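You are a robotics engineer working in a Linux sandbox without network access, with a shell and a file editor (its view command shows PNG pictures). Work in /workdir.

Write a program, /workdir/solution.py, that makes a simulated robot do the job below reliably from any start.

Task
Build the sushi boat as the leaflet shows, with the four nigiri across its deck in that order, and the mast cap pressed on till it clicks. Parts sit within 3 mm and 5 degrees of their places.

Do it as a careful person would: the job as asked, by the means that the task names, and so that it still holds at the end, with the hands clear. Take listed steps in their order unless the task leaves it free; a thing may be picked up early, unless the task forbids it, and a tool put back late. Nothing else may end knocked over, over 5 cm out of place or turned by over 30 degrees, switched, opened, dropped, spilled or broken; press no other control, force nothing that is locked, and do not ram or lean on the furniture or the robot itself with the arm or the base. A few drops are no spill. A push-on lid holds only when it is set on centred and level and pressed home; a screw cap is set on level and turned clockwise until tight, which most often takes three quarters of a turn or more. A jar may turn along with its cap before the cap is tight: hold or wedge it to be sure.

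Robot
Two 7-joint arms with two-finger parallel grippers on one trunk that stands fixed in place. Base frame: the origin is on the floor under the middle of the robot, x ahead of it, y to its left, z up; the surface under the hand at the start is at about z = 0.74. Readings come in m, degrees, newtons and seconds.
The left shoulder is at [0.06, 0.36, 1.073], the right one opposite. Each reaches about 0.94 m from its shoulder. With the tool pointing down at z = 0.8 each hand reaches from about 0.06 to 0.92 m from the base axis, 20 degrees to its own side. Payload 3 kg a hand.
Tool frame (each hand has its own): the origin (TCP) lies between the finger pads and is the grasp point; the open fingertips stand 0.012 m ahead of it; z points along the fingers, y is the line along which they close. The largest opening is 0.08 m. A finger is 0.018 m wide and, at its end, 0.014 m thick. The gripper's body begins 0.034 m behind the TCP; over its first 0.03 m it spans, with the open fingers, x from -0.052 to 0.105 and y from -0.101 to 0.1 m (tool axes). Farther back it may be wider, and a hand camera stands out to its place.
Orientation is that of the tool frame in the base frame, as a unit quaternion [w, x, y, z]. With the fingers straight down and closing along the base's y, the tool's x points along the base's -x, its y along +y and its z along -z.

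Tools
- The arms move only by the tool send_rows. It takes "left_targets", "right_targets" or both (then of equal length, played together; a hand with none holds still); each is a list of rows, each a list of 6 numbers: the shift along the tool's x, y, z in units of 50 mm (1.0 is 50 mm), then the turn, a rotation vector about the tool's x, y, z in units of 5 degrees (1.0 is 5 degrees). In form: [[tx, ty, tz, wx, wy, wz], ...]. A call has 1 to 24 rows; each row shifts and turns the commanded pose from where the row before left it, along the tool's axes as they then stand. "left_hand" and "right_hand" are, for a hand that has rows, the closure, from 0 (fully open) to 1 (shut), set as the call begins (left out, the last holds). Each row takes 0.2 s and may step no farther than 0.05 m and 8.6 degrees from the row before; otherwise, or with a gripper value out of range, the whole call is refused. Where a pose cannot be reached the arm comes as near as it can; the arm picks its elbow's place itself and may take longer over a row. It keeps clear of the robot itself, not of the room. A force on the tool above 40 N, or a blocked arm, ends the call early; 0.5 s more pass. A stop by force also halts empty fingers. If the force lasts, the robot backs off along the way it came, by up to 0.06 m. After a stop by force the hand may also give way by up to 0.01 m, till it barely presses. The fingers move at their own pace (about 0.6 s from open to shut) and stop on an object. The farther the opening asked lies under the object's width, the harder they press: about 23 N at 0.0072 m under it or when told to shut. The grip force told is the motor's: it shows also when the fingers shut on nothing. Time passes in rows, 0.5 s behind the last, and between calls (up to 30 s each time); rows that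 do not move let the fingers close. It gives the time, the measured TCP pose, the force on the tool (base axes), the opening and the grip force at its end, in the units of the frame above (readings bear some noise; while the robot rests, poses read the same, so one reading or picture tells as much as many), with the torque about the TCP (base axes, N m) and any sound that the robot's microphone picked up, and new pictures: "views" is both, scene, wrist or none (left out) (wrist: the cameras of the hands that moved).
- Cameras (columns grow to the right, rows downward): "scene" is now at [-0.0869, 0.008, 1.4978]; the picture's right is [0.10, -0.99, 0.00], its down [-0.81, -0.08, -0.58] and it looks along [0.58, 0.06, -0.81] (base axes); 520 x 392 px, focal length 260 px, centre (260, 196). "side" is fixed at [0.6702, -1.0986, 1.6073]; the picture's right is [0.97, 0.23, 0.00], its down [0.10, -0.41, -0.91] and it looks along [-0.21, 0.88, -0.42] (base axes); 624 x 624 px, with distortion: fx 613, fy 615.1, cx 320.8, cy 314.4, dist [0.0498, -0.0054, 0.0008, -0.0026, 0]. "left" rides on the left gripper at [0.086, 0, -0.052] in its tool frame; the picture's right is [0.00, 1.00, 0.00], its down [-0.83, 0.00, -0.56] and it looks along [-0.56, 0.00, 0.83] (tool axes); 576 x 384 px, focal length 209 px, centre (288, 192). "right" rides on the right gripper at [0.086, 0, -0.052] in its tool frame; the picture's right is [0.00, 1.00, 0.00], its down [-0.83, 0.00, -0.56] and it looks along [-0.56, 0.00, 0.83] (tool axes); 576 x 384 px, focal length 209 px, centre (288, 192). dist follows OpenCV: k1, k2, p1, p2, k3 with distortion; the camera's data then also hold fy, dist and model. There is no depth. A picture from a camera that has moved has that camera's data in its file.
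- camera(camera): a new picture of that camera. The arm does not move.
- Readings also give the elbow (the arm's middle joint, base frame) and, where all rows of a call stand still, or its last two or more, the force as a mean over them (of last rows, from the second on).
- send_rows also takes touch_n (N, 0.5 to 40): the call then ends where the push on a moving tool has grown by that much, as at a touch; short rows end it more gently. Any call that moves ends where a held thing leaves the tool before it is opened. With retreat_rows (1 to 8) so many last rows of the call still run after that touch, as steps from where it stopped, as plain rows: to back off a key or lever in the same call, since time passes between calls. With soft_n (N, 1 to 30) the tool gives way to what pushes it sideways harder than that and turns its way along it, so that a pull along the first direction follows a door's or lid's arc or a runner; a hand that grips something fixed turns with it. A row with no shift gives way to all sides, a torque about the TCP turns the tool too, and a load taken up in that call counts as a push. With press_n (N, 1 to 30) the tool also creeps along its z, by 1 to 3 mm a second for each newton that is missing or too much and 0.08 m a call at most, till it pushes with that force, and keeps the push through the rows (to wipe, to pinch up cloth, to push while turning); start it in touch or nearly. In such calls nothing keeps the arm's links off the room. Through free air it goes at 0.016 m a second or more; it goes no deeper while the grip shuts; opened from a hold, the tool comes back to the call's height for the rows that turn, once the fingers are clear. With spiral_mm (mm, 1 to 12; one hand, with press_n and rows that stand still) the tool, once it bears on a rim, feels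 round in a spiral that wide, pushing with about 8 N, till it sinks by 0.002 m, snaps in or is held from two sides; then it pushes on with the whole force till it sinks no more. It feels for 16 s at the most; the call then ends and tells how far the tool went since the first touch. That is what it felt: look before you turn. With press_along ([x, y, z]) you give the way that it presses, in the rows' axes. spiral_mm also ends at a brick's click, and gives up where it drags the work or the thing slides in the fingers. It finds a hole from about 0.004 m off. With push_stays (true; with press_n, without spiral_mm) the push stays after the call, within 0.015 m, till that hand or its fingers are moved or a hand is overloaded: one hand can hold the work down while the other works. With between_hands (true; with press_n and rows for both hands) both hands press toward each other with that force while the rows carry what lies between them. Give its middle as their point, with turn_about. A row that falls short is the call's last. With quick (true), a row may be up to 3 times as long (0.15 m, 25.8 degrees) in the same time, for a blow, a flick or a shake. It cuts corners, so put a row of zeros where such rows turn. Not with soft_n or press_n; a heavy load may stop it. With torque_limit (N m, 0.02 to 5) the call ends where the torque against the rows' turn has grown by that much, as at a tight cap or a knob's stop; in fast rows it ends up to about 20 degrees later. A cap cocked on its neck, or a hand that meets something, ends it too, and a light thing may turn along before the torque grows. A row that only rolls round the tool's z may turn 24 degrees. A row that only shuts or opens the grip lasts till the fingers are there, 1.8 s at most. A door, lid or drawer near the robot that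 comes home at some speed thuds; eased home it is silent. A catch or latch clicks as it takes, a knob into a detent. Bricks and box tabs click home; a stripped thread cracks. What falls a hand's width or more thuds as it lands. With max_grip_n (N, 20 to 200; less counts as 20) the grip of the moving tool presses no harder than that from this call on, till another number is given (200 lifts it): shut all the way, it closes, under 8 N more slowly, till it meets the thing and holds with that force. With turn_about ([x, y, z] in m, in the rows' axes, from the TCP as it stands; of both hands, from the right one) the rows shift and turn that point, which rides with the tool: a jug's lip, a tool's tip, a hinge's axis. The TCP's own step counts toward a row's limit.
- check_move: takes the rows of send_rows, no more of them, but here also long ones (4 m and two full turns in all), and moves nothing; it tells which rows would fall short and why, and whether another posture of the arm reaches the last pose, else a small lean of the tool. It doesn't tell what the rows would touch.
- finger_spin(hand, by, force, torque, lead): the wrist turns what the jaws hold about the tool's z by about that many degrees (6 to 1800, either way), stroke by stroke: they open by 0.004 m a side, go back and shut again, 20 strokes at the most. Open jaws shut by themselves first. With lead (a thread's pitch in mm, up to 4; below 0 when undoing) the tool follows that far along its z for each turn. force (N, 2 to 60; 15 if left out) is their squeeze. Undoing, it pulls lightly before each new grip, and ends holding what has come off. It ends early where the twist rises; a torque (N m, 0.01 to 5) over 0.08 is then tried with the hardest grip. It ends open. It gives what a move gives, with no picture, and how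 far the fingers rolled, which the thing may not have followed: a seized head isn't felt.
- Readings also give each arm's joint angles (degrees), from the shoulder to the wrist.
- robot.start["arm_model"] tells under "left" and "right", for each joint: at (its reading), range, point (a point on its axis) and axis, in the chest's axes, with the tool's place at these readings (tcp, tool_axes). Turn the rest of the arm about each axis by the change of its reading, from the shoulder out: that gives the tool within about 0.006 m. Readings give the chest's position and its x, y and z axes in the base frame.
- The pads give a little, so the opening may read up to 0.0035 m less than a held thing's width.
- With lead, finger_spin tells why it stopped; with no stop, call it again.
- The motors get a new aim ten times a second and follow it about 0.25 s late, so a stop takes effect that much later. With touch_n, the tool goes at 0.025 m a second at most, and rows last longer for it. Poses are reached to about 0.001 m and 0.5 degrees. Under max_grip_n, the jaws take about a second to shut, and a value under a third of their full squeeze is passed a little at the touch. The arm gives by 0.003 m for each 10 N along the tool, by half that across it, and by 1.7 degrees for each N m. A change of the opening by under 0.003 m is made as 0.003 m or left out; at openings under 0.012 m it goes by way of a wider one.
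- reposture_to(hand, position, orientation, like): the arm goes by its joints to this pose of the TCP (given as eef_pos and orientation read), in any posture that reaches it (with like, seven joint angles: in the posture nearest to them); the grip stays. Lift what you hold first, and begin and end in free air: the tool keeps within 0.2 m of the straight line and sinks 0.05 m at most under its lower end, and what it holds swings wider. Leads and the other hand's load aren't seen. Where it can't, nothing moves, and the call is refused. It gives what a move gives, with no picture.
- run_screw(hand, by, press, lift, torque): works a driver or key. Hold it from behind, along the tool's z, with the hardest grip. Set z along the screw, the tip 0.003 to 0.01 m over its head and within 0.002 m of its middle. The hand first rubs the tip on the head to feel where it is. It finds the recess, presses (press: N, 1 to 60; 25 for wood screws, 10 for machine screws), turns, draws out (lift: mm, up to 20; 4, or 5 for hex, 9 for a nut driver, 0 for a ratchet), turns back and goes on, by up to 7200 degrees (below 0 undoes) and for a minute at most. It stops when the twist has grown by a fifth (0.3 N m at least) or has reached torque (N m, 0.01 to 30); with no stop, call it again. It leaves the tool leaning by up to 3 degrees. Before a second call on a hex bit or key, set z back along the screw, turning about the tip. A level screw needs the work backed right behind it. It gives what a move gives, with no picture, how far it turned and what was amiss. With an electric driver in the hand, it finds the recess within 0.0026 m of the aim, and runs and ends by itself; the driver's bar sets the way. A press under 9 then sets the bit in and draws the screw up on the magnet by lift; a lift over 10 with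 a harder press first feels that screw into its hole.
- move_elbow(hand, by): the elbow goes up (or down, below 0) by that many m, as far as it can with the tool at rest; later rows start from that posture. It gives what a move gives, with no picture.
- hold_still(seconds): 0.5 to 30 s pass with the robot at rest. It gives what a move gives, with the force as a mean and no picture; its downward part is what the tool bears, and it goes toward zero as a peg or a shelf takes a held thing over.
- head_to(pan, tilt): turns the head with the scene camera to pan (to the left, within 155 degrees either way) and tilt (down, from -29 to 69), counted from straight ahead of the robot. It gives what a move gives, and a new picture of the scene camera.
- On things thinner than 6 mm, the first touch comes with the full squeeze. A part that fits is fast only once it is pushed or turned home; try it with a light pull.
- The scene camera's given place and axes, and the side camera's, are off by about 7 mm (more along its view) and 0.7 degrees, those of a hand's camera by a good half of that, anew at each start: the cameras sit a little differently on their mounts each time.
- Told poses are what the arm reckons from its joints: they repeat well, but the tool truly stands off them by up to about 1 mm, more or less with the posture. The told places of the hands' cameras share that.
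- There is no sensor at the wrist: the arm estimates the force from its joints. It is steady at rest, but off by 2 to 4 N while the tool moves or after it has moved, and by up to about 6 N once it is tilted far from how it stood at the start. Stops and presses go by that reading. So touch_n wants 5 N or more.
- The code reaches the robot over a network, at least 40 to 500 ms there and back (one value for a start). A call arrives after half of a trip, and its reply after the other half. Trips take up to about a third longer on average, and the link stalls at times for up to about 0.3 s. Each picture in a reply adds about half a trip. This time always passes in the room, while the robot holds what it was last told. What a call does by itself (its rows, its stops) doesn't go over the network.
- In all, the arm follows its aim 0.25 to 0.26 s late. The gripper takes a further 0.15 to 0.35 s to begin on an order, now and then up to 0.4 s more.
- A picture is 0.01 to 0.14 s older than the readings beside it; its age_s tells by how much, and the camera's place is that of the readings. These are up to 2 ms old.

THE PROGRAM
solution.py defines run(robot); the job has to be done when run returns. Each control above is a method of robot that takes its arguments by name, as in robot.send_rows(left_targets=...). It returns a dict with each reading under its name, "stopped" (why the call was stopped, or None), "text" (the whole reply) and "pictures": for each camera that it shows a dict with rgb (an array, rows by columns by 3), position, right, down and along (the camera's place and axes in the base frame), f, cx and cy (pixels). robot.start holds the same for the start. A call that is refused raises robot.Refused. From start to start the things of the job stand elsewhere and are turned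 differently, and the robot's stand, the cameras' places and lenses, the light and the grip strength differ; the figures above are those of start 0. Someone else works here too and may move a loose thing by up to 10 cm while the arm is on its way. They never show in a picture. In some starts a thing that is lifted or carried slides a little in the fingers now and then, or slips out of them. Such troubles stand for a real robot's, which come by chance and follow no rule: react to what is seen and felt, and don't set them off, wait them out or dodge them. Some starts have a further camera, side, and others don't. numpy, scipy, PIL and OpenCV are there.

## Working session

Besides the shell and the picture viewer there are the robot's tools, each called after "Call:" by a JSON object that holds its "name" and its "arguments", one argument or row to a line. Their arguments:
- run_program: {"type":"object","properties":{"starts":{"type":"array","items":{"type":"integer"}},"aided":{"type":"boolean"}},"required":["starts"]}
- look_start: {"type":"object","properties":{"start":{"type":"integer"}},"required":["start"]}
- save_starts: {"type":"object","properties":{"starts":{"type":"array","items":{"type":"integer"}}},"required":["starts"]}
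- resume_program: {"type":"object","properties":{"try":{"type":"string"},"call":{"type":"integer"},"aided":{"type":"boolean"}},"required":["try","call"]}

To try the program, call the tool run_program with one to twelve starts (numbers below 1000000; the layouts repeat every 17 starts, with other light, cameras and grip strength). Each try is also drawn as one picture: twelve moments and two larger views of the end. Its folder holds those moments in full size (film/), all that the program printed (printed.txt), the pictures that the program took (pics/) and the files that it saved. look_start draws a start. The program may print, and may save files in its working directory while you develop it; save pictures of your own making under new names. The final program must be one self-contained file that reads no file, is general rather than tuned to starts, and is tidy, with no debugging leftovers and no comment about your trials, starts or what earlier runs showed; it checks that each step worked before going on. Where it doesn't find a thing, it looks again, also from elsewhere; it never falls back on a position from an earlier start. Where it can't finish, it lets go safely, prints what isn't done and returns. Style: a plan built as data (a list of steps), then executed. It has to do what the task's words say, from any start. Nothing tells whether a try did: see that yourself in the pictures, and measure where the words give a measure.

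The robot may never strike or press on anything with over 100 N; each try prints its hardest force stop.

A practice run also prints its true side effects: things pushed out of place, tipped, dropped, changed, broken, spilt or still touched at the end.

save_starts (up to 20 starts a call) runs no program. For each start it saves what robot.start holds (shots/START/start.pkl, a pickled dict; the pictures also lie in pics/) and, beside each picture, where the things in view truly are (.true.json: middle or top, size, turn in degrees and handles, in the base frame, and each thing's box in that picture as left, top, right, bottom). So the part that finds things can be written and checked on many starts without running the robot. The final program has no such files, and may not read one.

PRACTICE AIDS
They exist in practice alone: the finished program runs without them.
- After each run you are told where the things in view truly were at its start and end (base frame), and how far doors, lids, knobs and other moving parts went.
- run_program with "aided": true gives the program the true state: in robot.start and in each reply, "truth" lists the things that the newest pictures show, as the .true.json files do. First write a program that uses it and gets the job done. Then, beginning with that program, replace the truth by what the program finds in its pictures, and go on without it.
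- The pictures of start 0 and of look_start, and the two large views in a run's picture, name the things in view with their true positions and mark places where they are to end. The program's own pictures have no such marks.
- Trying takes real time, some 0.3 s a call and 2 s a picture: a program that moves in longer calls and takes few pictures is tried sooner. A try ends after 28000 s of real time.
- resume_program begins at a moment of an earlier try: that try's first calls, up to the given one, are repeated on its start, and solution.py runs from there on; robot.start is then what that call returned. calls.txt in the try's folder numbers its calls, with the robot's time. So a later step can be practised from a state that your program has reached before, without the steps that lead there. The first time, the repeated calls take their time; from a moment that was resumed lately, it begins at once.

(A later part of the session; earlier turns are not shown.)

```bash
cd /workdir && ls && ls src dev runs && wc -l src/*.py && cat src/a_base.py src/b_shape.py
```

```text
dev
pics
runs
shots
solution.py
src
start0
v
dev:
e1.py
e2.py
e3.py
e4.py
e5.py
e6.py
e7.py
e8.py
hull_fit.pkl
m_hull.py
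m_mast.py
m_nig.py
m_parts.py
meas.py
ortho.py
sharp.py
sheet.py
src_old
xlib.py
xlib2.py

runs:
002_start8
003_start0
004_start0
005_start1
006_start2
007_start2
008_start2
009_start2
010_start2
011_start4

src:
a_base.py
b_shape.py
c_edges.py
d_chain.py
e_parts.py
f_view.py
j_arm.py
   94 src/a_base.py
  160 src/b_shape.py
   76 src/c_edges.py
   78 src/d_chain.py
  102 src/e_parts.py
   20 src/f_view.py
  170 src/j_arm.py
  700 total
"""Builds the sushi boat with two arms, guided by the cameras on the hands.

Each part is a small solid model. Colour proposes where a part may lie, and fitting the model's edges
to the pictures gives its pose. Grips and paths are chosen by trying them against all the models.
"""
import itertools
from dataclasses import dataclass, field
from functools import cached_property, lru_cache

import cv2
import numpy as np
from scipy.spatial import ConvexHull, cKDTree
from scipy.spatial.transform import Rotation

MM = 0.001
DEG = np.pi / 180
TABLE = 0.74
UP = np.array([0.0, 0.0, 1.0])


class Setback(Exception):
    """A step cannot go on as planned."""


# ---------------------------------------------------------------- poses (4 x 4 matrices)

def shift(x=0.0, y=0.0, z=0.0):
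    pose = np.eye(4)
    pose[:3, 3] = x, y, z
    return pose


def turn(axis, degrees):
    pose = np.eye(4)
    pose[:3, :3] = Rotation.from_euler(axis, degrees, degrees=True).as_matrix()
    return pose


def from_axes(position, axes):
    pose = shift(*position)
    pose[:3, :3] = Rotation.from_matrix(np.array(axes).T).as_matrix()
    return pose


def from_vector(vector):
    """The pose given by a shift and a rotation vector."""
    pose = shift(*vector[:3])
    pose[:3, :3] = Rotation.from_rotvec(vector[3:]).as_matrix()
    return pose


def to_vector(pose):
    return np.r_[pose[:3, 3], Rotation.from_matrix(pose[:3, :3]).as_rotvec()]


def inverse(pose):
    result = np.eye(4)
    result[:3, :3] = pose[:3, :3].T
    result[:3, 3] = -pose[:3, :3].T @ pose[:3, 3]
    return result


def apply(pose, points):
    return np.asarray(points) @ pose[:3, :3].T + pose[:3, 3]


def apart(first, second):
    """Distance (m) and angle (degrees) between two poses."""
    vector = to_vector(inverse(first) @ second)
    return np.linalg.norm(vector[:3]), np.linalg.norm(vector[3:]) / DEG


def line(start, end, stride, swing):
    """Poses from start to end, both included, in steps of at most stride (m) and swing (degrees)."""
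    distance, angle = apart(start, end)
    count = int(np.ceil(max(distance / stride, angle / swing, 1)))
    vector = to_vector(inverse(start) @ end)
    return [start @ from_vector(vector * k / count) for k in range(count + 1)]


def raised(pose, height):
    return shift(z=height) @ pose


def tilt_of(pose):
    return np.arccos(np.clip(pose[2, 2], -1, 1)) / DEG


def unit(vectors):
    vectors = np.asarray(vectors, float)
    return vectors / np.maximum(np.linalg.norm(vectors, axis=-1, keepdims=True), 1e-12)


POINT_DOWN = turn('y', 180)


# ---------------------------------------------------------------- shapes (unions of convex solids, sizes in mm)

class Solid:
    """A convex solid. A smooth one shows only its outline, one that isn't drawn shows no edges at all."""

    def __init__(self, corners, colour=None, smooth=False, drawn=True):
        self.corners = np.array(corners, float) * MM
        self.colour, self.smooth, self.drawn = colour, smooth, drawn
        self.hull = ConvexHull(self.corners)
        first = np.unique(np.round(self.hull.equations * [1, 1, 1, 100], 4), axis=0, return_index=True)[1]
        self.planes = self.hull.equations[first]
        self.middle = (self.corners.min(axis=0) + self.corners.max(axis=0)) / 2
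        self.radius = np.linalg.norm(self.corners - self.middle, axis=1).max()

    def edges(self):
        """The ends of each edge and the normals of the faces on its two sides."""
        normals = self.hull.equations[:, :3]
        for face, neighbours in enumerate(self.hull.neighbors):
            for k, other in enumerate(neighbours):
                if self.drawn and other > face and normals[face] @ normals[other] < 0.9995:
                    yield *self.corners[np.delete(self.hull.simplices[face], k)], normals[face], normals[other]

    def surface(self, spacing):
        """Points all over the faces, each followed by its normal."""
        rows = []
        for triangle, plane in zip(self.corners[self.hull.simplices], self.hull.equations):
            count = int(np.linalg.norm(triangle - np.roll(triangle, 1, axis=0), axis=1).max() / spacing * 1.5) + 1
            i, j = np.nonzero(np.add.outer(np.arange(count + 1), np.arange(count + 1)) <= count)
            points = np.c_[i, j, count - i - j] / count @ triangle
            rows.append(np.c_[points, np.tile(plane[:3], (len(points), 1))])
        rows = np.vstack(rows)
        return rows[np.unique(np.round(rows * np.repeat([1 / spacing, 1], 3)), axis=0, return_index=True)[1]]

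    def hides(self, points, eye):
        """Which of the lines from the points to the eye pass through the solid."""
        hidden = np.zeros(len(points), bool)
        near = passes_near(points, eye, self.middle, self.radius)
        if near.any():
            start = points[near] @ self.planes[:, :3].T + self.planes[:, 3] + 0.05 * MM
            end = self.planes[:, :3] @ eye + self.planes[:, 3]
            crossing = start / np.where(np.abs(start - end) < 1e-12, 1e-12, start - end)
            enter = np.where(start > end, crossing, 0).max(axis=1, initial=0)
            leave = np.where(start <= end, crossing, 1).min(axis=1, initial=1)
            hidden[near] = (enter < leave) & ~((start > 0) & (end > 0)).any(axis=1)
        return hidden


def passes_near(points, eye, middle, radius):
    offset = middle - eye
    return offset @ offset - (unit(points - eye) @ offset) ** 2 < radius ** 2


def ring(half_x, half_y, z, x=0.0, y=0.0):
    return [(x + i * half_x, y + j * half_y, z) for i, j in ((1, 1), (-1, 1), (-1, -1), (1, -1))]


def block(half_x, half_y, bottom, top, x=0.0, y=0.0):
    return ring(half_x, half_y, bottom, x, y) + ring(half_x, half_y, top, x, y)


def prism(outline, *heights):
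    return [(x, y, z) for x, y in outline for z in heights]


def lathe(profile, x=0.0, y=0.0):
    angles = np.arange(16) * np.pi / 8
    return [(x + r * np.cos(a), y + r * np.sin(a), z) for r, z in profile for a in angles]


def mirrored(half):
    return half + [(x, -y) for x, y in half[::-1]]


def loop(points):
    return list(zip(points, points[1:] + points[:1]))


class Edges:
    """Points along the edges of a shape, with their directions."""

    def __init__(self, shape):
        edges = [(*edge, solid.smooth) for solid in shape.solids for edge in solid.edges()]
        edges += [(np.array(start) * MM, np.array(end) * MM, UP, UP, False) for start, end in shape.lines]
        rows = []
        for number, (start, end, left, right, smooth) in enumerate(edges):
            count = max(1, int(np.linalg.norm(end - start) / (shape.spacing / 2)))
            for fraction in (np.arange(count) + 0.5) / count:
                rows.append([*(start + fraction * (end - start)), *unit(end - start), *left, *right,
                             smooth and left @ right > 0.6, left is right, number])
        rows = np.array(rows)
        rows = rows[(rows[:, 13] > 0) | self.exposed(shape, rows[:, :3], rows[:, 3:6], rows[:, 6:9])]
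        self.points, self.tangents, self.left, self.right = (rows[:, k:k + 3] for k in (0, 3, 6, 9))
        self.rounded, self.painted, self.numbers = rows[:, 12] > 0, rows[:, 13] > 0, rows[:, 14]

    @staticmethod
    def exposed(shape, points, tangents, normals):
        """False where an edge of one solid is buried in another or flush with it."""
        angles = (np.arange(48)[:, None] + 0.5) * np.pi / 24
        circle = normals[:, None] * np.cos(angles) + np.cross(tangents, normals)[:, None] * np.sin(angles)
        filled = (shape.depth(points[:, None] + 0.2 * MM * circle) < 1e-9).sum(axis=1)
        return (filled != 24) & (filled < 44)

    def facing(self, eye):
        """Which of the points can show as an edge from the eye."""
        rays = eye - self.points
        left, right = (self.left * rays).sum(axis=1) > 0, (self.right * rays).sum(axis=1) > 0
        return np.where(self.rounded, left != right, left | right | self.painted)


class Skin:
    """Points on the surface of a shape, with their normals and colours."""

    def __init__(self, shape):
        parts = [solid.surface(shape.spacing) for solid in shape.solids]
        rows = np.vstack(parts)
        colours = np.repeat([solid.colour or '' for solid in shape.solids], [len(part) for part in parts])
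        outside = shape.depth(rows[:, :3] + 0.3 * MM * rows[:, 3:]) > 0
        self.points, self.normals, self.colours = rows[outside, :3], rows[outside, 3:], colours[outside]


class Shape:
    def __init__(self, solids, lines=(), spacing=3.0):
        self.solids, self.lines, self.spacing = solids, lines, spacing * MM
        self.corners = np.vstack([solid.corners for solid in solids])
        self.low, self.high = self.corners.min(axis=0), self.corners.max(axis=0)
        self.middle = (self.low + self.high) / 2
        self.radius = np.linalg.norm(self.corners - self.middle, axis=1).max()
        self.planes = np.vstack([solid.planes for solid in solids])
        self.starts = np.cumsum([0] + [len(solid.planes) for solid in solids[:-1]])

    @cached_property
    def edges(self):
        return Edges(self)

    @cached_property
    def skin(self):
        return Skin(self)

    def depth(self, points):
        """How far points are outside the shape (a lower bound), negative inside."""
        heights = points @ self.planes[:, :3].T + self.planes[:, 3]
        return np.maximum.reduceat(heights, self.starts, axis=-1).min(axis=-1)

    def hides(self, points, eye):
        hidden = np.zeros(len(points), bool)
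        near = passes_near(points, eye, self.middle, self.radius)
        if near.any():
            hidden[near] = np.any([solid.hides(points[near], eye) for solid in self.solids], axis=0)
        return hidden

    def lowest(self, pose):
        return apply(pose, self.corners)[:, 2].min()

    def clearance(self, pose, obstacles, limit=0.03):
        """The distance, up to the limit, from the shape at this pose to the table and to a cloud of points."""
        local = apply(inverse(pose), obstacles)
        near = local[((local > self.low - limit) & (local < self.high + limit)).all(axis=1)]
        return min(self.depth(near).min() if len(near) else limit, self.lowest(pose) - TABLE, limit)
```

```bash
cd /workdir && cat src/c_edges.py src/d_chain.py src/e_parts.py src/f_view.py
```

```text
# ---------------------------------------------------------------- fitting edges to pictures

def sample(image, pixels):
    """The image at sub-pixel places (an array whose last axis is column, row)."""
    flat = pixels.reshape(-1, 2).astype(np.float32)
    padded = np.vstack([flat, np.zeros((-len(flat) % 1000 + 1000, 2), np.float32)]).reshape(-1, 1000, 2)
    values = cv2.remap(image, padded[..., 0], padded[..., 1], cv2.INTER_LINEAR, borderMode=cv2.BORDER_REPLICATE)
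    return values.reshape(-1, *image.shape[2:])[:len(flat)].reshape(*pixels.shape[:-1], *image.shape[2:])


class Lens:
    def __init__(self, picture):
        self.focal = picture['f']
        self.centre = np.array([picture['cx'], picture['cy']]) - 0.5
        self.size = np.array(picture['rgb'].shape[1::-1])

    def project(self, points):
        """Pixels of points that are given in the camera's frame."""
        return self.centre + self.focal * points[..., :2] / np.maximum(points[..., 2:], 1e-3)

    def covers(self, points, border=4):
        pixels = self.project(points)
        return (points[..., 2] > 0.02) & ((pixels > border) & (pixels < self.size - 1 - border)).all(axis=-1)


def visible_edges(shape, pose, lens, others):
    """Indices of the edge points in view. All poses are in the camera's frame."""
    eye = inverse(pose)[:3, 3]
    index = np.flatnonzero(shape.facing(eye) & lens.covers(apply(pose, shape.points)))
    index = index[~shape.hides(shape.points[index], eye)]
    for other, other_pose in others:
        back = inverse(other_pose)
        index = index[~other.hides(apply(back @ pose, shape.points[index]), back[:3, 3])]
    return index


def edge_normals(points, tangents, lens):
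    pixels = lens.project(points)
    along = unit(lens.project(points + 1e-4 * tangents) - pixels)
    return pixels, np.c_[-along[:, 1], along[:, 0]]


def crowded(pixels, normals, numbers):
    """Which edge points have another edge running so close by that the two blur together."""
    result = np.zeros(len(pixels), bool)
    first, second = cKDTree(pixels).query_pairs(4.0, output_type='ndarray').T
    across = np.abs(((pixels[first] - pixels[second]) * normals[first]).sum(axis=1))
    close = ((numbers[first] != numbers[second]) & (across > 0.35) & (across < 2.6)
             & (np.abs((normals[first] * normals[second]).sum(axis=1)) > 0.9))
    result[first[close]] = result[second[close]] = True
    return result


def find_edges(image, pixels, normals, reach):
    """The offset along each normal to the likeliest edge within reach, and its contrast."""
    offsets = np.arange(-reach - 1.5, reach + 1.6, 0.5)
    along = np.c_[normals[:, 1], -normals[:, 0]]
    places = (pixels[:, None, None] + offsets[None, :, None, None] * normals[:, None, None]
              + np.array([-1.2, 0, 1.2])[None, None, :, None] * along[:, None, None])
    profile = sample(image, places).mean(axis=2)
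    slope = np.linalg.norm(profile[:, 3:] - profile[:, :-3], axis=2)
    offsets = (offsets[3:] + offsets[:-3])[1:-1] / 2
    before, middle, after = slope[:, :-2], slope[:, 1:-1], slope[:, 2:]
    peaks = np.where((middle >= before) & (middle > after), middle, 0)
    best = np.arange(len(pixels)), (peaks * np.exp(-0.5 * (offsets / (0.7 * reach)) ** 2)).argmax(axis=1)
    bend = np.minimum(before[best] - 2 * middle[best] + after[best], -1e-9)
    fine = np.clip(0.25 * (before[best] - after[best]) / bend, -0.25, 0.25)
    return offsets[best[1]] + fine, peaks[best]


def pixel_slopes(points, normals, lens):
    """How far an edge moves across itself (pixels) per shift of its points in the camera's frame."""
    sideways = (normals * points[:, :2]).sum(axis=1) / points[:, 2]
    return np.c_[normals, -sideways] * lens.focal / points[:, 2:]


# ---------------------------------------------------------------- kinematics

class Chain:
    """Forward and inverse kinematics of one arm, for many postures at once."""

    def __init__(self, model, chest):
        self.zero = np.array(model['at']) * DEG
        self.low, self.high = np.array(model['range']).T * DEG
        self.points = apply(chest, model['point'])
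        self.axes = unit(np.array(model['axis']) @ chest[:3, :3].T)
        self.tool = chest @ from_axes(model['tcp'], model['tool_axes'])
        self.cross = np.array([np.cross(np.eye(3), axis) for axis in self.axes])

    def forward(self, joints):
        """Tool poses, and the points and axes of the joints."""
        angles = np.atleast_2d(joints) - self.zero
        count = len(angles)
        frame = np.tile(np.eye(4), (count, 1, 1))
        step = frame.copy()
        points, axes = np.empty((count, 7, 3)), np.empty((count, 7, 3))
        sines, versines = np.sin(angles), 1 - np.cos(angles)
        for j, (point, axis, cross) in enumerate(zip(self.points, self.axes, self.cross)):
            points[:, j] = frame[:, :3, :3] @ point + frame[:, :3, 3]
            axes[:, j] = frame[:, :3, :3] @ axis
            step[:, :3, :3] = (np.eye(3) + sines[:, j, None, None] * cross
                               + versines[:, j, None, None] * (cross @ cross))
            step[:, :3, 3] = point - step[:, :3, :3] @ point
            frame = frame @ step
        return frame @ self.tool, points, axes

    def solve(self, targets, seeds, relax=0.3, rounds=40):
        """Postures near the seeds that reach the targets, and whether they do."""
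        joints = np.array(seeds, float)
        for i in range(rounds + 1):
            tools, points, axes = self.forward(joints)
            twist = Rotation.from_matrix(targets[:, :3, :3] @ tools[:, :3, :3].transpose(0, 2, 1))
            error = np.c_[targets[:, :3, 3] - tools[:, :3, 3], 0.3 * twist.as_rotvec()]
            if i == rounds:
                break
            levers = np.cross(axes, tools[:, None, :3, 3] - points)
            jacobian = np.concatenate([levers, 0.3 * axes], axis=2).transpose(0, 2, 1)
            wish = -relax * self.strain_slope(joints) * (i < rounds - 10)
            error = error - (jacobian @ wish[..., None])[..., 0]
            square = jacobian @ jacobian.transpose(0, 2, 1) + 2e-4 * np.eye(6)
            step = wish + (jacobian.transpose(0, 2, 1) @ np.linalg.solve(square, error[..., None]))[..., 0]
            step /= np.maximum(1, np.abs(step).max(axis=1, keepdims=True) / 0.35)
            joints = np.clip(joints + step, self.low + 4 * DEG, self.high - 4 * DEG)
        return joints, np.linalg.norm(error, axis=1) < 0.5 * MM

    def excess(self, joints):
        """How far each joint is inside the last part of its range (signed)."""
        margin = np.array([30, 20, 30, 25, 30, 25, 30]) * DEG
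        low = self.low + margin + np.array([0, 0, 0, 20, 0, 20, 0]) * DEG
        return joints - np.clip(joints, low, self.high - margin)

    def strain_slope(self, joints):
        slope = self.excess(joints)
        slope[:, 2] += 0.4 * joints[:, 2]
        return slope

    def strain(self, joints):
        """A cost that is low with the elbow up and all joints well inside their ranges."""
        return 6 * (self.excess(joints) ** 2).sum(axis=1) + 0.4 * joints[:, 2] ** 2 + 0.1 * joints[:, 4] ** 2

    def postures(self, targets):
        """The easiest posture for each target and its strain (inf where there is none)."""
        targets = np.array(targets)
        reach = targets[:, :3, 3] - self.points[0]
        bearing = np.arctan2(reach[:, 1], reach[:, 0])
        seeds = np.tile(np.array([0, 20, 0, 115, 0, 50, 0]) * DEG, (3, len(targets), 1))
        seeds[..., 0] = bearing * self.axes[0, 2]
        seeds[..., 6] = np.array([[-150], [-45], [60]]) * DEG
        joints, reached = self.solve(np.tile(targets, (3, 1, 1)), seeds.reshape(-1, 7))
        strain = np.where(reached, self.strain(joints), np.inf).reshape(3, -1)
        best = strain.argmin(axis=0), np.arange(len(targets))
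        return joints.reshape(3, -1, 7)[best], strain[best]


# ---------------------------------------------------------------- the models

HULL_TOP = 52
SOCKET, PEG, PIN_X, PIN_Y = 160, -148, 75, 61.6


def hull_shape():
    """The origin is the middle of the recess, level with the top; x points to the bow."""
    side = [(-180, 50), (-140, 64.2), (-90, 73.2), (0, 76.3), (90, 73.2), (150, 58.3), (210, 34.4), (260, 5.3)]
    flank = [(-105, 48), (-105, 70.5), *side[2:5], (105, 69.5), (105, 48)]
    slabs = [mirrored(side[:2] + flank[1:2]), mirrored(flank[5:6] + side[5:]), flank, [(x, -y) for x, y in flank]]
    solids = [Solid(prism(slab, -12, 0), 'pine', drawn=False) for slab in slabs]
    solids += [Solid(prism(mirrored(side), -HULL_TOP, -12), drawn=False),
               Solid(block(10, 10, 0, 8, PEG) + ring(8, 8, 10, PEG), 'pine'),
               Solid(block(16, 16, 0, 14, SOCKET), 'walnut'),
               Solid([(x, y, z) for x, z in ((216, 0), (247, 0), (272, 28), (258, 35)) for y in (-6, 6)], drawn=False)]
    solids += [Solid(lathe([(2.9, 0), (2.9, 8.8), (1.9, 10)], x, y), smooth=True)
               for x in (-PIN_X, PIN_X) for y in (-PIN_Y, PIN_Y)]
    lines = (loop(prism(mirrored(side), 0)) + loop(ring(105, 48, 0)) + loop(ring(105, 48, -12))
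             + loop(ring(6.2, 6.2, 14, SOCKET)))
    return Shape(solids, lines, spacing=5)


def deck_shape():
    solids = [Solid(block(104.3, 47.2, 0, 12), 'green', drawn=False)]
    solids += [Solid(block(3.9, 35, 12, 28, x), 'walnut') for x in (-100.3, 100.3)]
    return Shape(solids, loop(ring(104.3, 47.2, 12)), spacing=4)


def railing_shape():
    return Shape([Solid(block(87, 6, 17, 25), 'red'), Solid(block(83.8, 6, 0, 17), 'red')], spacing=4)


def cabin_shape():
    return Shape([Solid(block(22, 22, 0, 38), 'pine'), Solid(block(8, 8, 38, 44) + ring(6, 6, 46), 'pine')])


def roof_shape():
    return Shape([Solid(block(27, 27, 0, 10) + ring(4, 4, 26), 'blue'),
                  Solid(lathe([(3.2, 26), (3.2, 28), (0.5, 33)]), 'brass', smooth=True)])


def nigiri_shape(colour):
    """An arch of topping along y on a rounded block of rice."""
    top = [(29.8 * u, 25.5 - 6.3 * u * u) for u in np.linspace(-1, 1, 7)]
    under = [(29.8 * u, 19.2 - 5.7 * u * u) for u in np.linspace(-1, 1, 7)]
    solids = [Solid([(x, y, z) for x in (-13.2, 13.2) for y, z in top[k:k + 2] + under[k:k + 2]], colour, drawn=False)
              for k in range(6)]
    solids.append(Solid(ring(8.5, 21, 0) + block(11, 21, 2.5, 20) + block(8.5, 23.4, 2.5, 20), 'white', smooth=True))
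    lines = [edge for x in (-13.2, 13.2) for edge in loop([(x, y, z) for y, z in top + under[::-1]])]
    lines += [((-13.2, y, z), (13.2, y, z)) for y, z in (top[0], top[-1], under[0], under[-1])]
    return Shape(solids, lines)


def mast_shape():
    return Shape([Solid(ring(4, 4, 0) + block(6, 6, 2.5, 75), 'walnut'), Solid(block(8.9, 8.9, 75, 80), 'walnut'),
                  Solid(block(4, 4, 80, 167) + ring(3, 3, 171), 'walnut'),
                  Solid(lathe([(3.05, 171), (3.05, 179.7), (1.75, 181)]), 'brass', smooth=True)])


def sail_shape():
    solids = [Solid(block(46, 7, z, z + 8.3), 'walnut') for z in (0, 77.7)]
    solids += [Solid(block(42, 1.2, 8.3, 77.7, y=y), 'white') for y in (-5.6, 5.6)]
    return Shape(solids, loop(ring(4.4, 4.4, 86)))


def cap_shape():
    knob = [(7.5, 11), (9.2, 14), (9.4, 17), (8.2, 20), (5.1, 23.5), (0.5, 27)]
    return Shape([Solid(lathe([(8, 0), (8, 11)]), 'brass', smooth=True), Solid(lathe(knob), 'brass', smooth=True)],
                 spacing=2)


def stand_shape():
    return Shape([Solid(block(50, 60, 0, 26), 'oak'), Solid(block(4, 4, 26, 50, -7, 44), drawn=False)], spacing=5)


def slate_shape():
    return Shape([Solid(block(115, 45, 0, 12), 'slate')], spacing=5)


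def leaflet_shape():
    """A board that leans back along y, with its prop behind it."""
    corners = [(x, y, z) for x in (-210, 210) for y, z in ((-96.5, 0), (96.5, 0), (96.5, 265))]
    face = [(-210, -96.5, 0), (210, -96.5, 0), (210, 96.5, 265), (-210, 96.5, 265)]
    return Shape([Solid(corners, 'white', drawn=False)], loop(face), spacing=10)


@lru_cache(maxsize=None)
def hand_shape(opening, margin):
    """The gripper in its tool frame, grown by the margin except at the pads and the fingertips."""
    solids = [Solid(block(32 + margin, 101 + margin, -100, margin - 34)),
              Solid(block(10 + margin, 22 + margin, -80, margin - 36, x=-42)),
              Solid(block(37 + margin, 25 + margin, -85, margin - 34, x=68)),
              Solid(block(44 + margin, 44 + margin, -190, -100))]
    sections = [[(9, 0, 13.2, 12.3), (9, 0, 14.7, -7)], [(10, 6, 14.7, -7), (11, 6, 22.6, -19), (11, 3, 26, -34)]]
    for side, section in itertools.product((-1, 1), sections):
        solids.append(Solid([(i * (half + margin / 2), side * (opening / 2 + y), z)
                             for half, inner, outer, z in section for i in (-1, 1)
                             for y in (inner, outer + margin / 2)]))
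    return Shape(solids)


# ---------------------------------------------------------------- pictures

class Camera:
    """A hand's camera: where it is said to sit on the tool, and where it has been found to sit."""

    def __init__(self, lens, nominal):
        self.lens, self.nominal, self.mount = lens, nominal, nominal

    def viewpoint(self, target, distance, bearing, elevation):
        """The tool's pose that makes the camera look at the target from this direction (degrees)."""
        tool = turn('z', bearing) @ turn('y', elevation - 56) @ POINT_DOWN
        camera = tool @ self.mount
        return shift(*(target - distance * camera[:3, 2] - camera[:3, 3])) @ tool


class View:
    def __init__(self, camera, rgb, tool, opening):
        self.camera, self.lens, self.rgb, self.tool, self.opening = camera, camera.lens, rgb, tool, opening
```

```bash
cd /workdir && cat src/j_arm.py dev/e8.py dev/meas.py dev/sheet.py
```

```text
# ---------------------------------------------------------------- moving an arm

ROW_UNITS = np.repeat([0.05, 5 * DEG], 3)
FULLY_OPEN = 0.08


def camera_pose(picture):
    return from_axes(picture['position'], [picture['right'], picture['down'], picture['along']])


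@dataclass
class Load:
    """A thing in a hand, and its pose in the tool's frame."""
    thing: 'Thing'
    pose: np.ndarray


class Arm:
    def __init__(self, robot, side):
        self.robot, self.side, self.reading = robot, side, robot.start
        start = robot.start
        self.chain = Chain(start['arm_model'][side], from_axes(start['chest position'], start['chest axes']))
        picture = start['pictures'][side]
        self.camera = Camera(Lens(picture), inverse(self.pose) @ camera_pose(picture))
        self.aim, self.load = self.pose, None

    def read(self, name):
        return self.reading[f'{self.side}_{name}']

    @property
    def pose(self):
        pose = shift(*self.read('eef_pos'))
        pose[:3, :3] = Rotation.from_quat(np.roll(self.read('orientation'), -1)).as_matrix()
        return pose

    @property
    def joints(self):
        return np.array(self.read('joint angles')) * DEG

    @property
    def opening(self):
        return self.read('finger_gap')

    def take_picture(self):
        picture = self.robot.camera(camera=self.side)['pictures'][self.side]
        return View(self.camera, picture['rgb'], camera_pose(picture) @ inverse(self.camera.nominal), self.opening)

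    def send(self, rows, **options):
        """Plays the rows and tells why they were stopped, if they were."""
        for first in range(0, len(rows), 24):
            self.reading = self.robot.send_rows(**{f'{self.side}_targets': rows[first:first + 24]}, **options)
            if self.reading['stopped']:
                break
        return self.reading['stopped']

    def move(self, goal, stride=0.03, touch=None, rest=2):
        """Goes in a straight line. Tells whether it got there: with touch (N) it ends at a touch instead."""
        poses = line(self.aim, goal, stride, 6)
        rows = [(to_vector(inverse(a) @ b) / ROW_UNITS).tolist() for a, b in zip(poses, poses[1:])]
        stopped = self.send(rows + [[0.0] * 6] * rest, **({'touch_n': touch} if touch else {}))
        if stopped and 'as much as was asked' in stopped:
            fine = line(self.aim, goal, 0.2 * MM, 6)
            self.aim = min(fine, key=lambda pose: np.linalg.norm((pose - self.pose)[:3, 3]))
            return False
        self.aim = self.pose if stopped else goal
        if stopped:
            raise Setback(stopped)
        return True

    def settle(self, goal):
        """Goes to a pose in free air, and takes out what friction in the joints leaves of the way."""
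        self.move(goal)
        for _ in range(3):
            distance, angle = apart(self.pose, goal)
            if distance > 5 * MM or angle > 3:
                self.aim = self.pose
                raise Setback('the arm fell short')
            if distance < 0.3 * MM and angle < 0.17:
                break
            self.move(self.aim @ inverse(self.pose) @ goal, rest=1)

    def set_fingers(self, opening):
        closure = float(np.clip(1 - opening / FULLY_OPEN, 0, 1))
        if self.send([[0.0] * 6] * 4, **{f'{self.side}_hand': closure}):
            self.aim = self.pose

    def press(self, force, rows=10):
        """Pushes along the fingers with this force (N) and tells what was heard."""
        start = self.aim
        self.send([[0.0] * 6] * rows, press_n=force)
        sunk = (inverse(start) @ self.pose)[2, 3] + 0.55 * MM * abs(self.read('contact_force')[2])
        self.aim = start @ shift(z=sunk)
        return str(self.reading.get('heard', ''))

    def clearance(self, pose, obstacles, opening=None, margin=3):
        hand = hand_shape(round((self.opening if opening is None else opening) / MM), margin)
        return hand.clearance(pose, obstacles)

    def links_clear(self, joints, obstacles):
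        """Whether the forearm and the wrist keep off the table and the obstacles in all these postures."""
        points = self.chain.forward(joints)[1]
        elbow, wrist, flange = points[:, 3], points[:, 4], points[:, 6]
        centres = np.vstack([(elbow + wrist) / 2, (elbow + 3 * wrist) / 4, wrist, flange])
        high = obstacles[obstacles[:, 2] > centres[:, 2].min() - 0.1][::3]
        return centres[:, 2].min() > TABLE + 0.1 and not (cKDTree(centres).query(high)[0] < 0.09).any()

    def passes(self, poses, obstacles, margin):
        """Whether the hand and its load keep the margin from the obstacles at all these poses."""
        return all(self.clearance(pose, obstacles) > margin and
                   (not self.load or self.load.thing.shape.clearance(pose @ self.load.pose, obstacles) > margin)
                   for pose in poses)

    def legs(self, start, end, depth=3):
        """Postures to pass on the way between two, so that the tool stays near the straight line."""
        path = np.linspace(start, end, 13)
        tools = self.chain.forward(path)[0]
        straight = np.linspace(tools[0, :3, 3], tools[-1, :3, 3], 13)
        stray = tools[:, :3, 3] - straight
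        if depth and (stray[:, 2].min() < -0.015 or np.abs(stray).max() > 0.08):
            middle, reached = self.chain.solve((shift(*-stray[6]) @ tools[6])[None], path[6:7], relax=0, rounds=15)
            if reached[0]:
                return self.legs(start, middle[0], depth - 1) + self.legs(middle[0], end, depth - 1)
        return [end]

    def routes(self, goal, obstacles):
        """Free ways to the goal, the lowest first: each is a pose to rise to and the postures to swing through."""
        posture, strain = self.chain.postures([goal])
        lowest = min(self.aim[2, 3], goal[2, 3])
        for level in np.arange(lowest, max(lowest, 1.15) + 0.01, 0.025) if np.isfinite(strain[0]) else []:
            risen, over = (raised(pose, max(0, level - pose[2, 3])) for pose in (self.aim, goal))
            if not self.passes([risen, over], obstacles, 0.015):
                continue
            ends, reached = self.chain.solve(np.array([risen, over]), [self.joints, posture[0]], relax=0, rounds=15)
            if not reached.all():
                continue
            postures = self.legs(*ends)
            path = np.vstack([np.linspace(a, b, 2 + int(np.abs(b - a).max() / (2.5 * DEG)))
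                              for a, b in zip([ends[0]] + postures, postures)])
            upright = line(self.aim, risen, 0.01, 6)[1:] + line(goal, over, 0.01, 6)
            if (self.passes(self.chain.forward(path)[0], obstacles, 0.015) and self.links_clear(path, obstacles)
                    and self.passes(upright, obstacles, 0)):
                yield risen, postures

    def swing(self, posture):
        pose = self.chain.forward(posture)[0][0]
        orientation = np.roll(Rotation.from_matrix(pose[:3, :3]).as_quat(), 1)
        self.reading = self.robot.reposture_to(hand=self.side, position=pose[:3, 3].tolist(),
                                               orientation=orientation.tolist(), like=(posture / DEG).tolist())
        self.aim = self.pose if self.reading['stopped'] else pose
        if self.reading['stopped']:
            raise Setback(self.reading['stopped'])

    def travel(self, goal, obstacles):
        """Rises as far as it must, swings over to the goal and comes down to it."""
        for _ in range(3):
            risen, postures = next(self.routes(goal, obstacles), (None, None))
            if postures is None:
                break
            if risen[2, 3] > self.aim[2, 3] + MM:
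                self.move(risen, rest=0)
            try:
                for posture in postures:
                    self.swing(posture)
            except self.robot.Refused:
                self.move(raised(self.aim, 0.04), rest=0)
                continue
            return self.move(goal)
        raise Setback('found no free way')
import pickle
SURVEY = [(0.48, 0.33, 0), (0.53, 0.42, -90), (0.62, 0.33, 180), (0.56, 0.02, 180), (0.55, 0.02, 0), (0.53, 0.25, 90)]
def run(robot):
    arms={s:Arm(robot,s) for s in ('left','right')}; log=[]; truth={}
    none=np.zeros((0,3))
    park=lambda a,k:a.travel(shift(0.38,0.5*k,1.08)@POINT_DOWN,none)
    park(arms['right'],-1)
    for s,k in (('left',1),('right',-1)):
        a=arms[s]
        for x,y,b in SURVEY:
            try: a.travel(a.camera.viewpoint(np.array([x,k*y,TABLE]),0.36,k*b,70),none)
            except Setback as e: print('setback',s,x,y,b,e); continue
            r=robot.camera(camera=s); p=r['pictures'][s]
            log.append((s,p,a.opening))
            for t in r['truth']: truth[t['name'],tuple(t['centre'])]=t
            print(s,np.round(a.pose[:3,3],3),np.round(apart(a.pose,a.aim),4),np.round(a.joints/DEG),a.reading['time_s'])
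        park(a,k)
    pickle.dump(dict(log=log,truth=list(truth.values()),start=robot.start),open('survey.pkl','wb'))
"""dev: bundle adjustment with free shape parameters"""
import sys,pickle,time
src=''.join(open(f'/workdir/dev/src_old/{f}.py').read() for f in ('a_base','b_shape','c_edges'))
exec(src)
np.set_printoptions(precision=2,suppress=True,linewidth=200)
def qpose(r,h):
    q=r[h+'_orientation']; T=shift(*r[h+'_eef_pos']); T[:3,:3]=Rotation.from_quat([q[1],q[2],q[3],q[0]]).as_matrix(); return T
def cpose(p):
    T=shift(*p['position']); T[:3,:3]=Rotation.from_matrix(np.array([p['right'],p['down'],p['along']]).T).as_matrix(); return T
class V: pass
def load(run):
    L=pickle.load(open(run+'/snaps.pkl','rb')); out=[]; told={}
    for h in ('left','right'):
        st=pickle.load(open('/workdir/shots/%s/start.pkl'%run.split('start')[-1],'rb')); told[h]=inverse(qpose(st,h))@cpose(st['pictures'][h])
    for n,h,r in L:
        v=V(); v.name=n; v.h=h; p=r['pictures'][h]; v.rgb=p['rgb']; v.im=p['rgb'].astype('f4')/255; v.lens=Lens(p)
        v.tool=cpose(p)@inverse(told[h]); v.gap=r.get(h+'_finger_gap',float(n.split('_')[1]) if n.startswith('finger') else 0.08); v.d=np.eye(4); v.r=r; out.append(v)
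    return out,told
def finger_occ(gap):
    g=gap*500
    S=[]
    for s in (-1,1):
        S.append(Solid([(i*11,s*(g+y),z) for i in (-1,1) for y,z in ((-1,13),(15,13),(-1,-8),(17,-8))],drawn=False))
        S.append(Solid([(i*12,s*(g+y),z) for i in (-1,1) for y,z in ((5,-8),(17,-8),(5,-36),(29,-36),(29,-22))],drawn=False))
    S.append(Solid(block(32,103,-100,-32),drawn=False))
    return Shape(S)
_fo={}
def FO(gap):
    k=round(gap,3)
    if k not in _fo: _fo[k]=finger_occ(k)
    return _fo[k]
class Par:
    """parametric shape: build(p)->(list of (corners,kw), lines)"""
    def __init__(s,build,p,step=2.0):
        s.build=build; s.p=dict(p); s.step=step; s.make()
    def make(s):
        so,li=s.build(s.p); s.shape=sh=Shape([Solid(c,**k) for c,k in so],li,s.step)
        def ends(so,li):
            E=[(np.array(c,float)[i]*MM,np.array(c,float)[j]*MM) for (c,k),S in zip(so,sh.solids) if S.drawn for i,j,_,_ in S.edges]+[(np.array(a)*MM,np.array(b)*MM) for a,b in li]
            return np.array(E)[sh.edge_numbers.astype(int)]
        E=ends(so,li); t=(np.linalg.norm(sh.points-E[:,0],axis=1)/np.linalg.norm(E[:,1]-E[:,0],axis=1))[:,None]
        s.D={}
        for k in s.p:
            q=dict(s.p); q[k]+=1; E2=ends(*s.build(q)); s.D[k]=E2[:,0]*(1-t)+E2[:,1]*t-sh.points
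def bundle(views,mount,par,pose,free,reaches=(8,6,4,3,2,2,1.5,1.5),fit_mount=False,pose_sig=(10,10,10,5,5,5),view_sig=(0.3,0.05),intool=False,others=(),verbose=True,psig=3.0,occ=True):
    hs=sorted(set(v.h for v in views)); nf=len(free); N=6+nf+6*len(hs)+6*len(views); p0=dict(par.p); pose0=pose.copy(); m0={h:mount[h].copy() for h in hs}
    sc=np.array([MM]*3+[DEG]*3)
    for it,reach in enumerate(reaches):
        A=np.zeros((N,N)); b=np.zeros(N); allr=[]
        for vi,v in enumerate(views):
            P=par(v) if callable(par) else par; sh=P.shape
            cam=mount[v.h] if intool else v.tool@v.d@mount[v.h]
            rel=inverse(cam)@pose
            oth=[(s_,inverse(cam)@p_) for s_,p_ in others]+([(FO(v.gap),inverse(mount[v.h]))] if occ else [])
            ix=visible_edges(sh,rel,v.lens,oth)
            if len(ix)<5: v.dbg=None; continue
            pts=apply(rel,sh.points[ix]); px,nm=edge_normals(pts,sh.tangents[ix]@rel[:3,:3].T,v.lens)
            off,mag=find_edges(v.im,px,nm,reach)
            w=np.minimum(1,mag/0.12)**2*np.where(crowded(px,nm,sh.edge_numbers[ix]),0.1,1)/(1+(off/(0.3*reach))**2)**2/0.6**2
            v.dbg=(px,nm,off,w); allr.append(off[w>0.5])
            g=pixel_slopes(pts,nm,v.lens); J=np.zeros((len(ix),N))
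            go=g@rel[:3,:3]; J[:,:6]=np.c_[go,np.cross(sh.points[ix],go)]*sc
            for k,key in enumerate(free): J[:,6+k]=(go*P.D[key][ix]).sum(1)
            o=6+nf+6*hs.index(v.h); J[:,o:o+6]=-np.c_[g,np.cross(pts,g)]*sc
            if not intool:
                gt=g@mount[v.h][:3,:3].T; o=6+nf+6*len(hs)+6*vi; J[:,o:o+6]=-np.c_[gt,np.cross(apply(mount[v.h],pts),gt)]*sc
            A+=J.T@(J*w[:,None]); b+=J.T@(w*off)
        sig=np.r_[pose_sig,[psig]*nf,([4]*3+[0.6]*3 if fit_mount else [1e-4]*6)*len(hs),([view_sig[0]]*3+[view_sig[1]]*3)*len(views)]
        cur=np.r_[to_vector(inverse(pose0)@pose)/sc,[par.p[k]-p0[k] for k in free],np.ravel([to_vector(inverse(m0[h])@mount[h])/sc for h in hs]),np.ravel([to_vector(v.d)/sc for v in views])]
        A+=np.diag(1/sig**2); b-=cur/sig**2
        x=np.linalg.solve(A,b); sd=np.sqrt(np.diag(np.linalg.inv(A)))
        pose=pose@from_vector(x[:6]*sc)
        for k,key in enumerate(free): par.p[key]+=x[6+k]
        for i,h in enumerate(hs): o=6+nf+6*i; mount[h]=mount[h]@from_vector(x[o:o+6]*sc)
        for i,v in enumerate(views): o=6+nf+6*len(hs)+6*i; v.d=v.d@from_vector(x[o:o+6]*sc)
        if free: par.make()
    r=np.concatenate(allr)
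    if verbose:
        print('n',len(r),'rms px %.2f'%np.sqrt((r**2).mean()),'pose',(pose[:3,3]/MM),Rotation.from_matrix(pose[:3,:3]).as_euler('ZYX',degrees=True))
        print('  '.join(f'{k}={par.p[k]:.2f}({sd[6+i]:.2f})' for i,k in enumerate(free)))
    return pose
def draw(views,out,cols=3,scale=2,size=None):
    ims=[]
    for v in views:
        if getattr(v,'dbg',None) is None: continue
        px,nm,off,w=v.dbg
        im=cv2.resize((255*(v.rgb[...,::-1]/255.)**0.8).astype('u1'),None,fx=scale,fy=scale,interpolation=cv2.INTER_CUBIC)
        for p,ww in zip(px,w): cv2.circle(im,tuple(np.round(((p+.5)*scale-.5)*8).astype(int)),7,(0,255,0) if ww>0.5 else (255,0,255),-1,cv2.LINE_AA,3)
        if size:
            c=(px.min(0)+px.max(0))/2*scale; im=cv2.getRectSubPix(im,size,(round(c[0])+.5,round(c[1])+.5))
        im=np.ascontiguousarray(im[::-1,::-1]); cv2.putText(im,v.name,(5,20),0,0.6,(0,255,255),2); ims.append(im)
    while len(ims)%cols: ims.append(ims[0]*0)
    cv2.imwrite(out,np.vstack([np.hstack(ims[i:i+cols]) for i in range(0,len(ims),cols)]))
import sys,pickle,cv2,numpy as np
def sheet(run,names,out,crop=None,scale=2.0,cols=2,gamma=0.8):
    L=pickle.load(open(f'{run}/snaps.pkl','rb'))
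    ims=[]
    for i,(n,h,r) in enumerate(L):
        if i in names:
            im=r['pictures'][h]['rgb'][::-1,::-1,::-1]
            if crop: im=im[crop[1]:crop[3],crop[0]:crop[2]]
            im=cv2.resize(np.ascontiguousarray(im),None,fx=scale,fy=scale,interpolation=cv2.INTER_CUBIC)
            im=(255*(im/255.)**gamma).astype('u1')
            cv2.putText(im,f'{i} {n}',(5,20),0,0.7,(0,255,255),2); ims.append(im)
    while len(ims)%cols: ims.append(ims[0]*0)
    cv2.imwrite(out,np.vstack([np.hstack(ims[i:i+cols]) for i in range(0,len(ims),cols)]))
```

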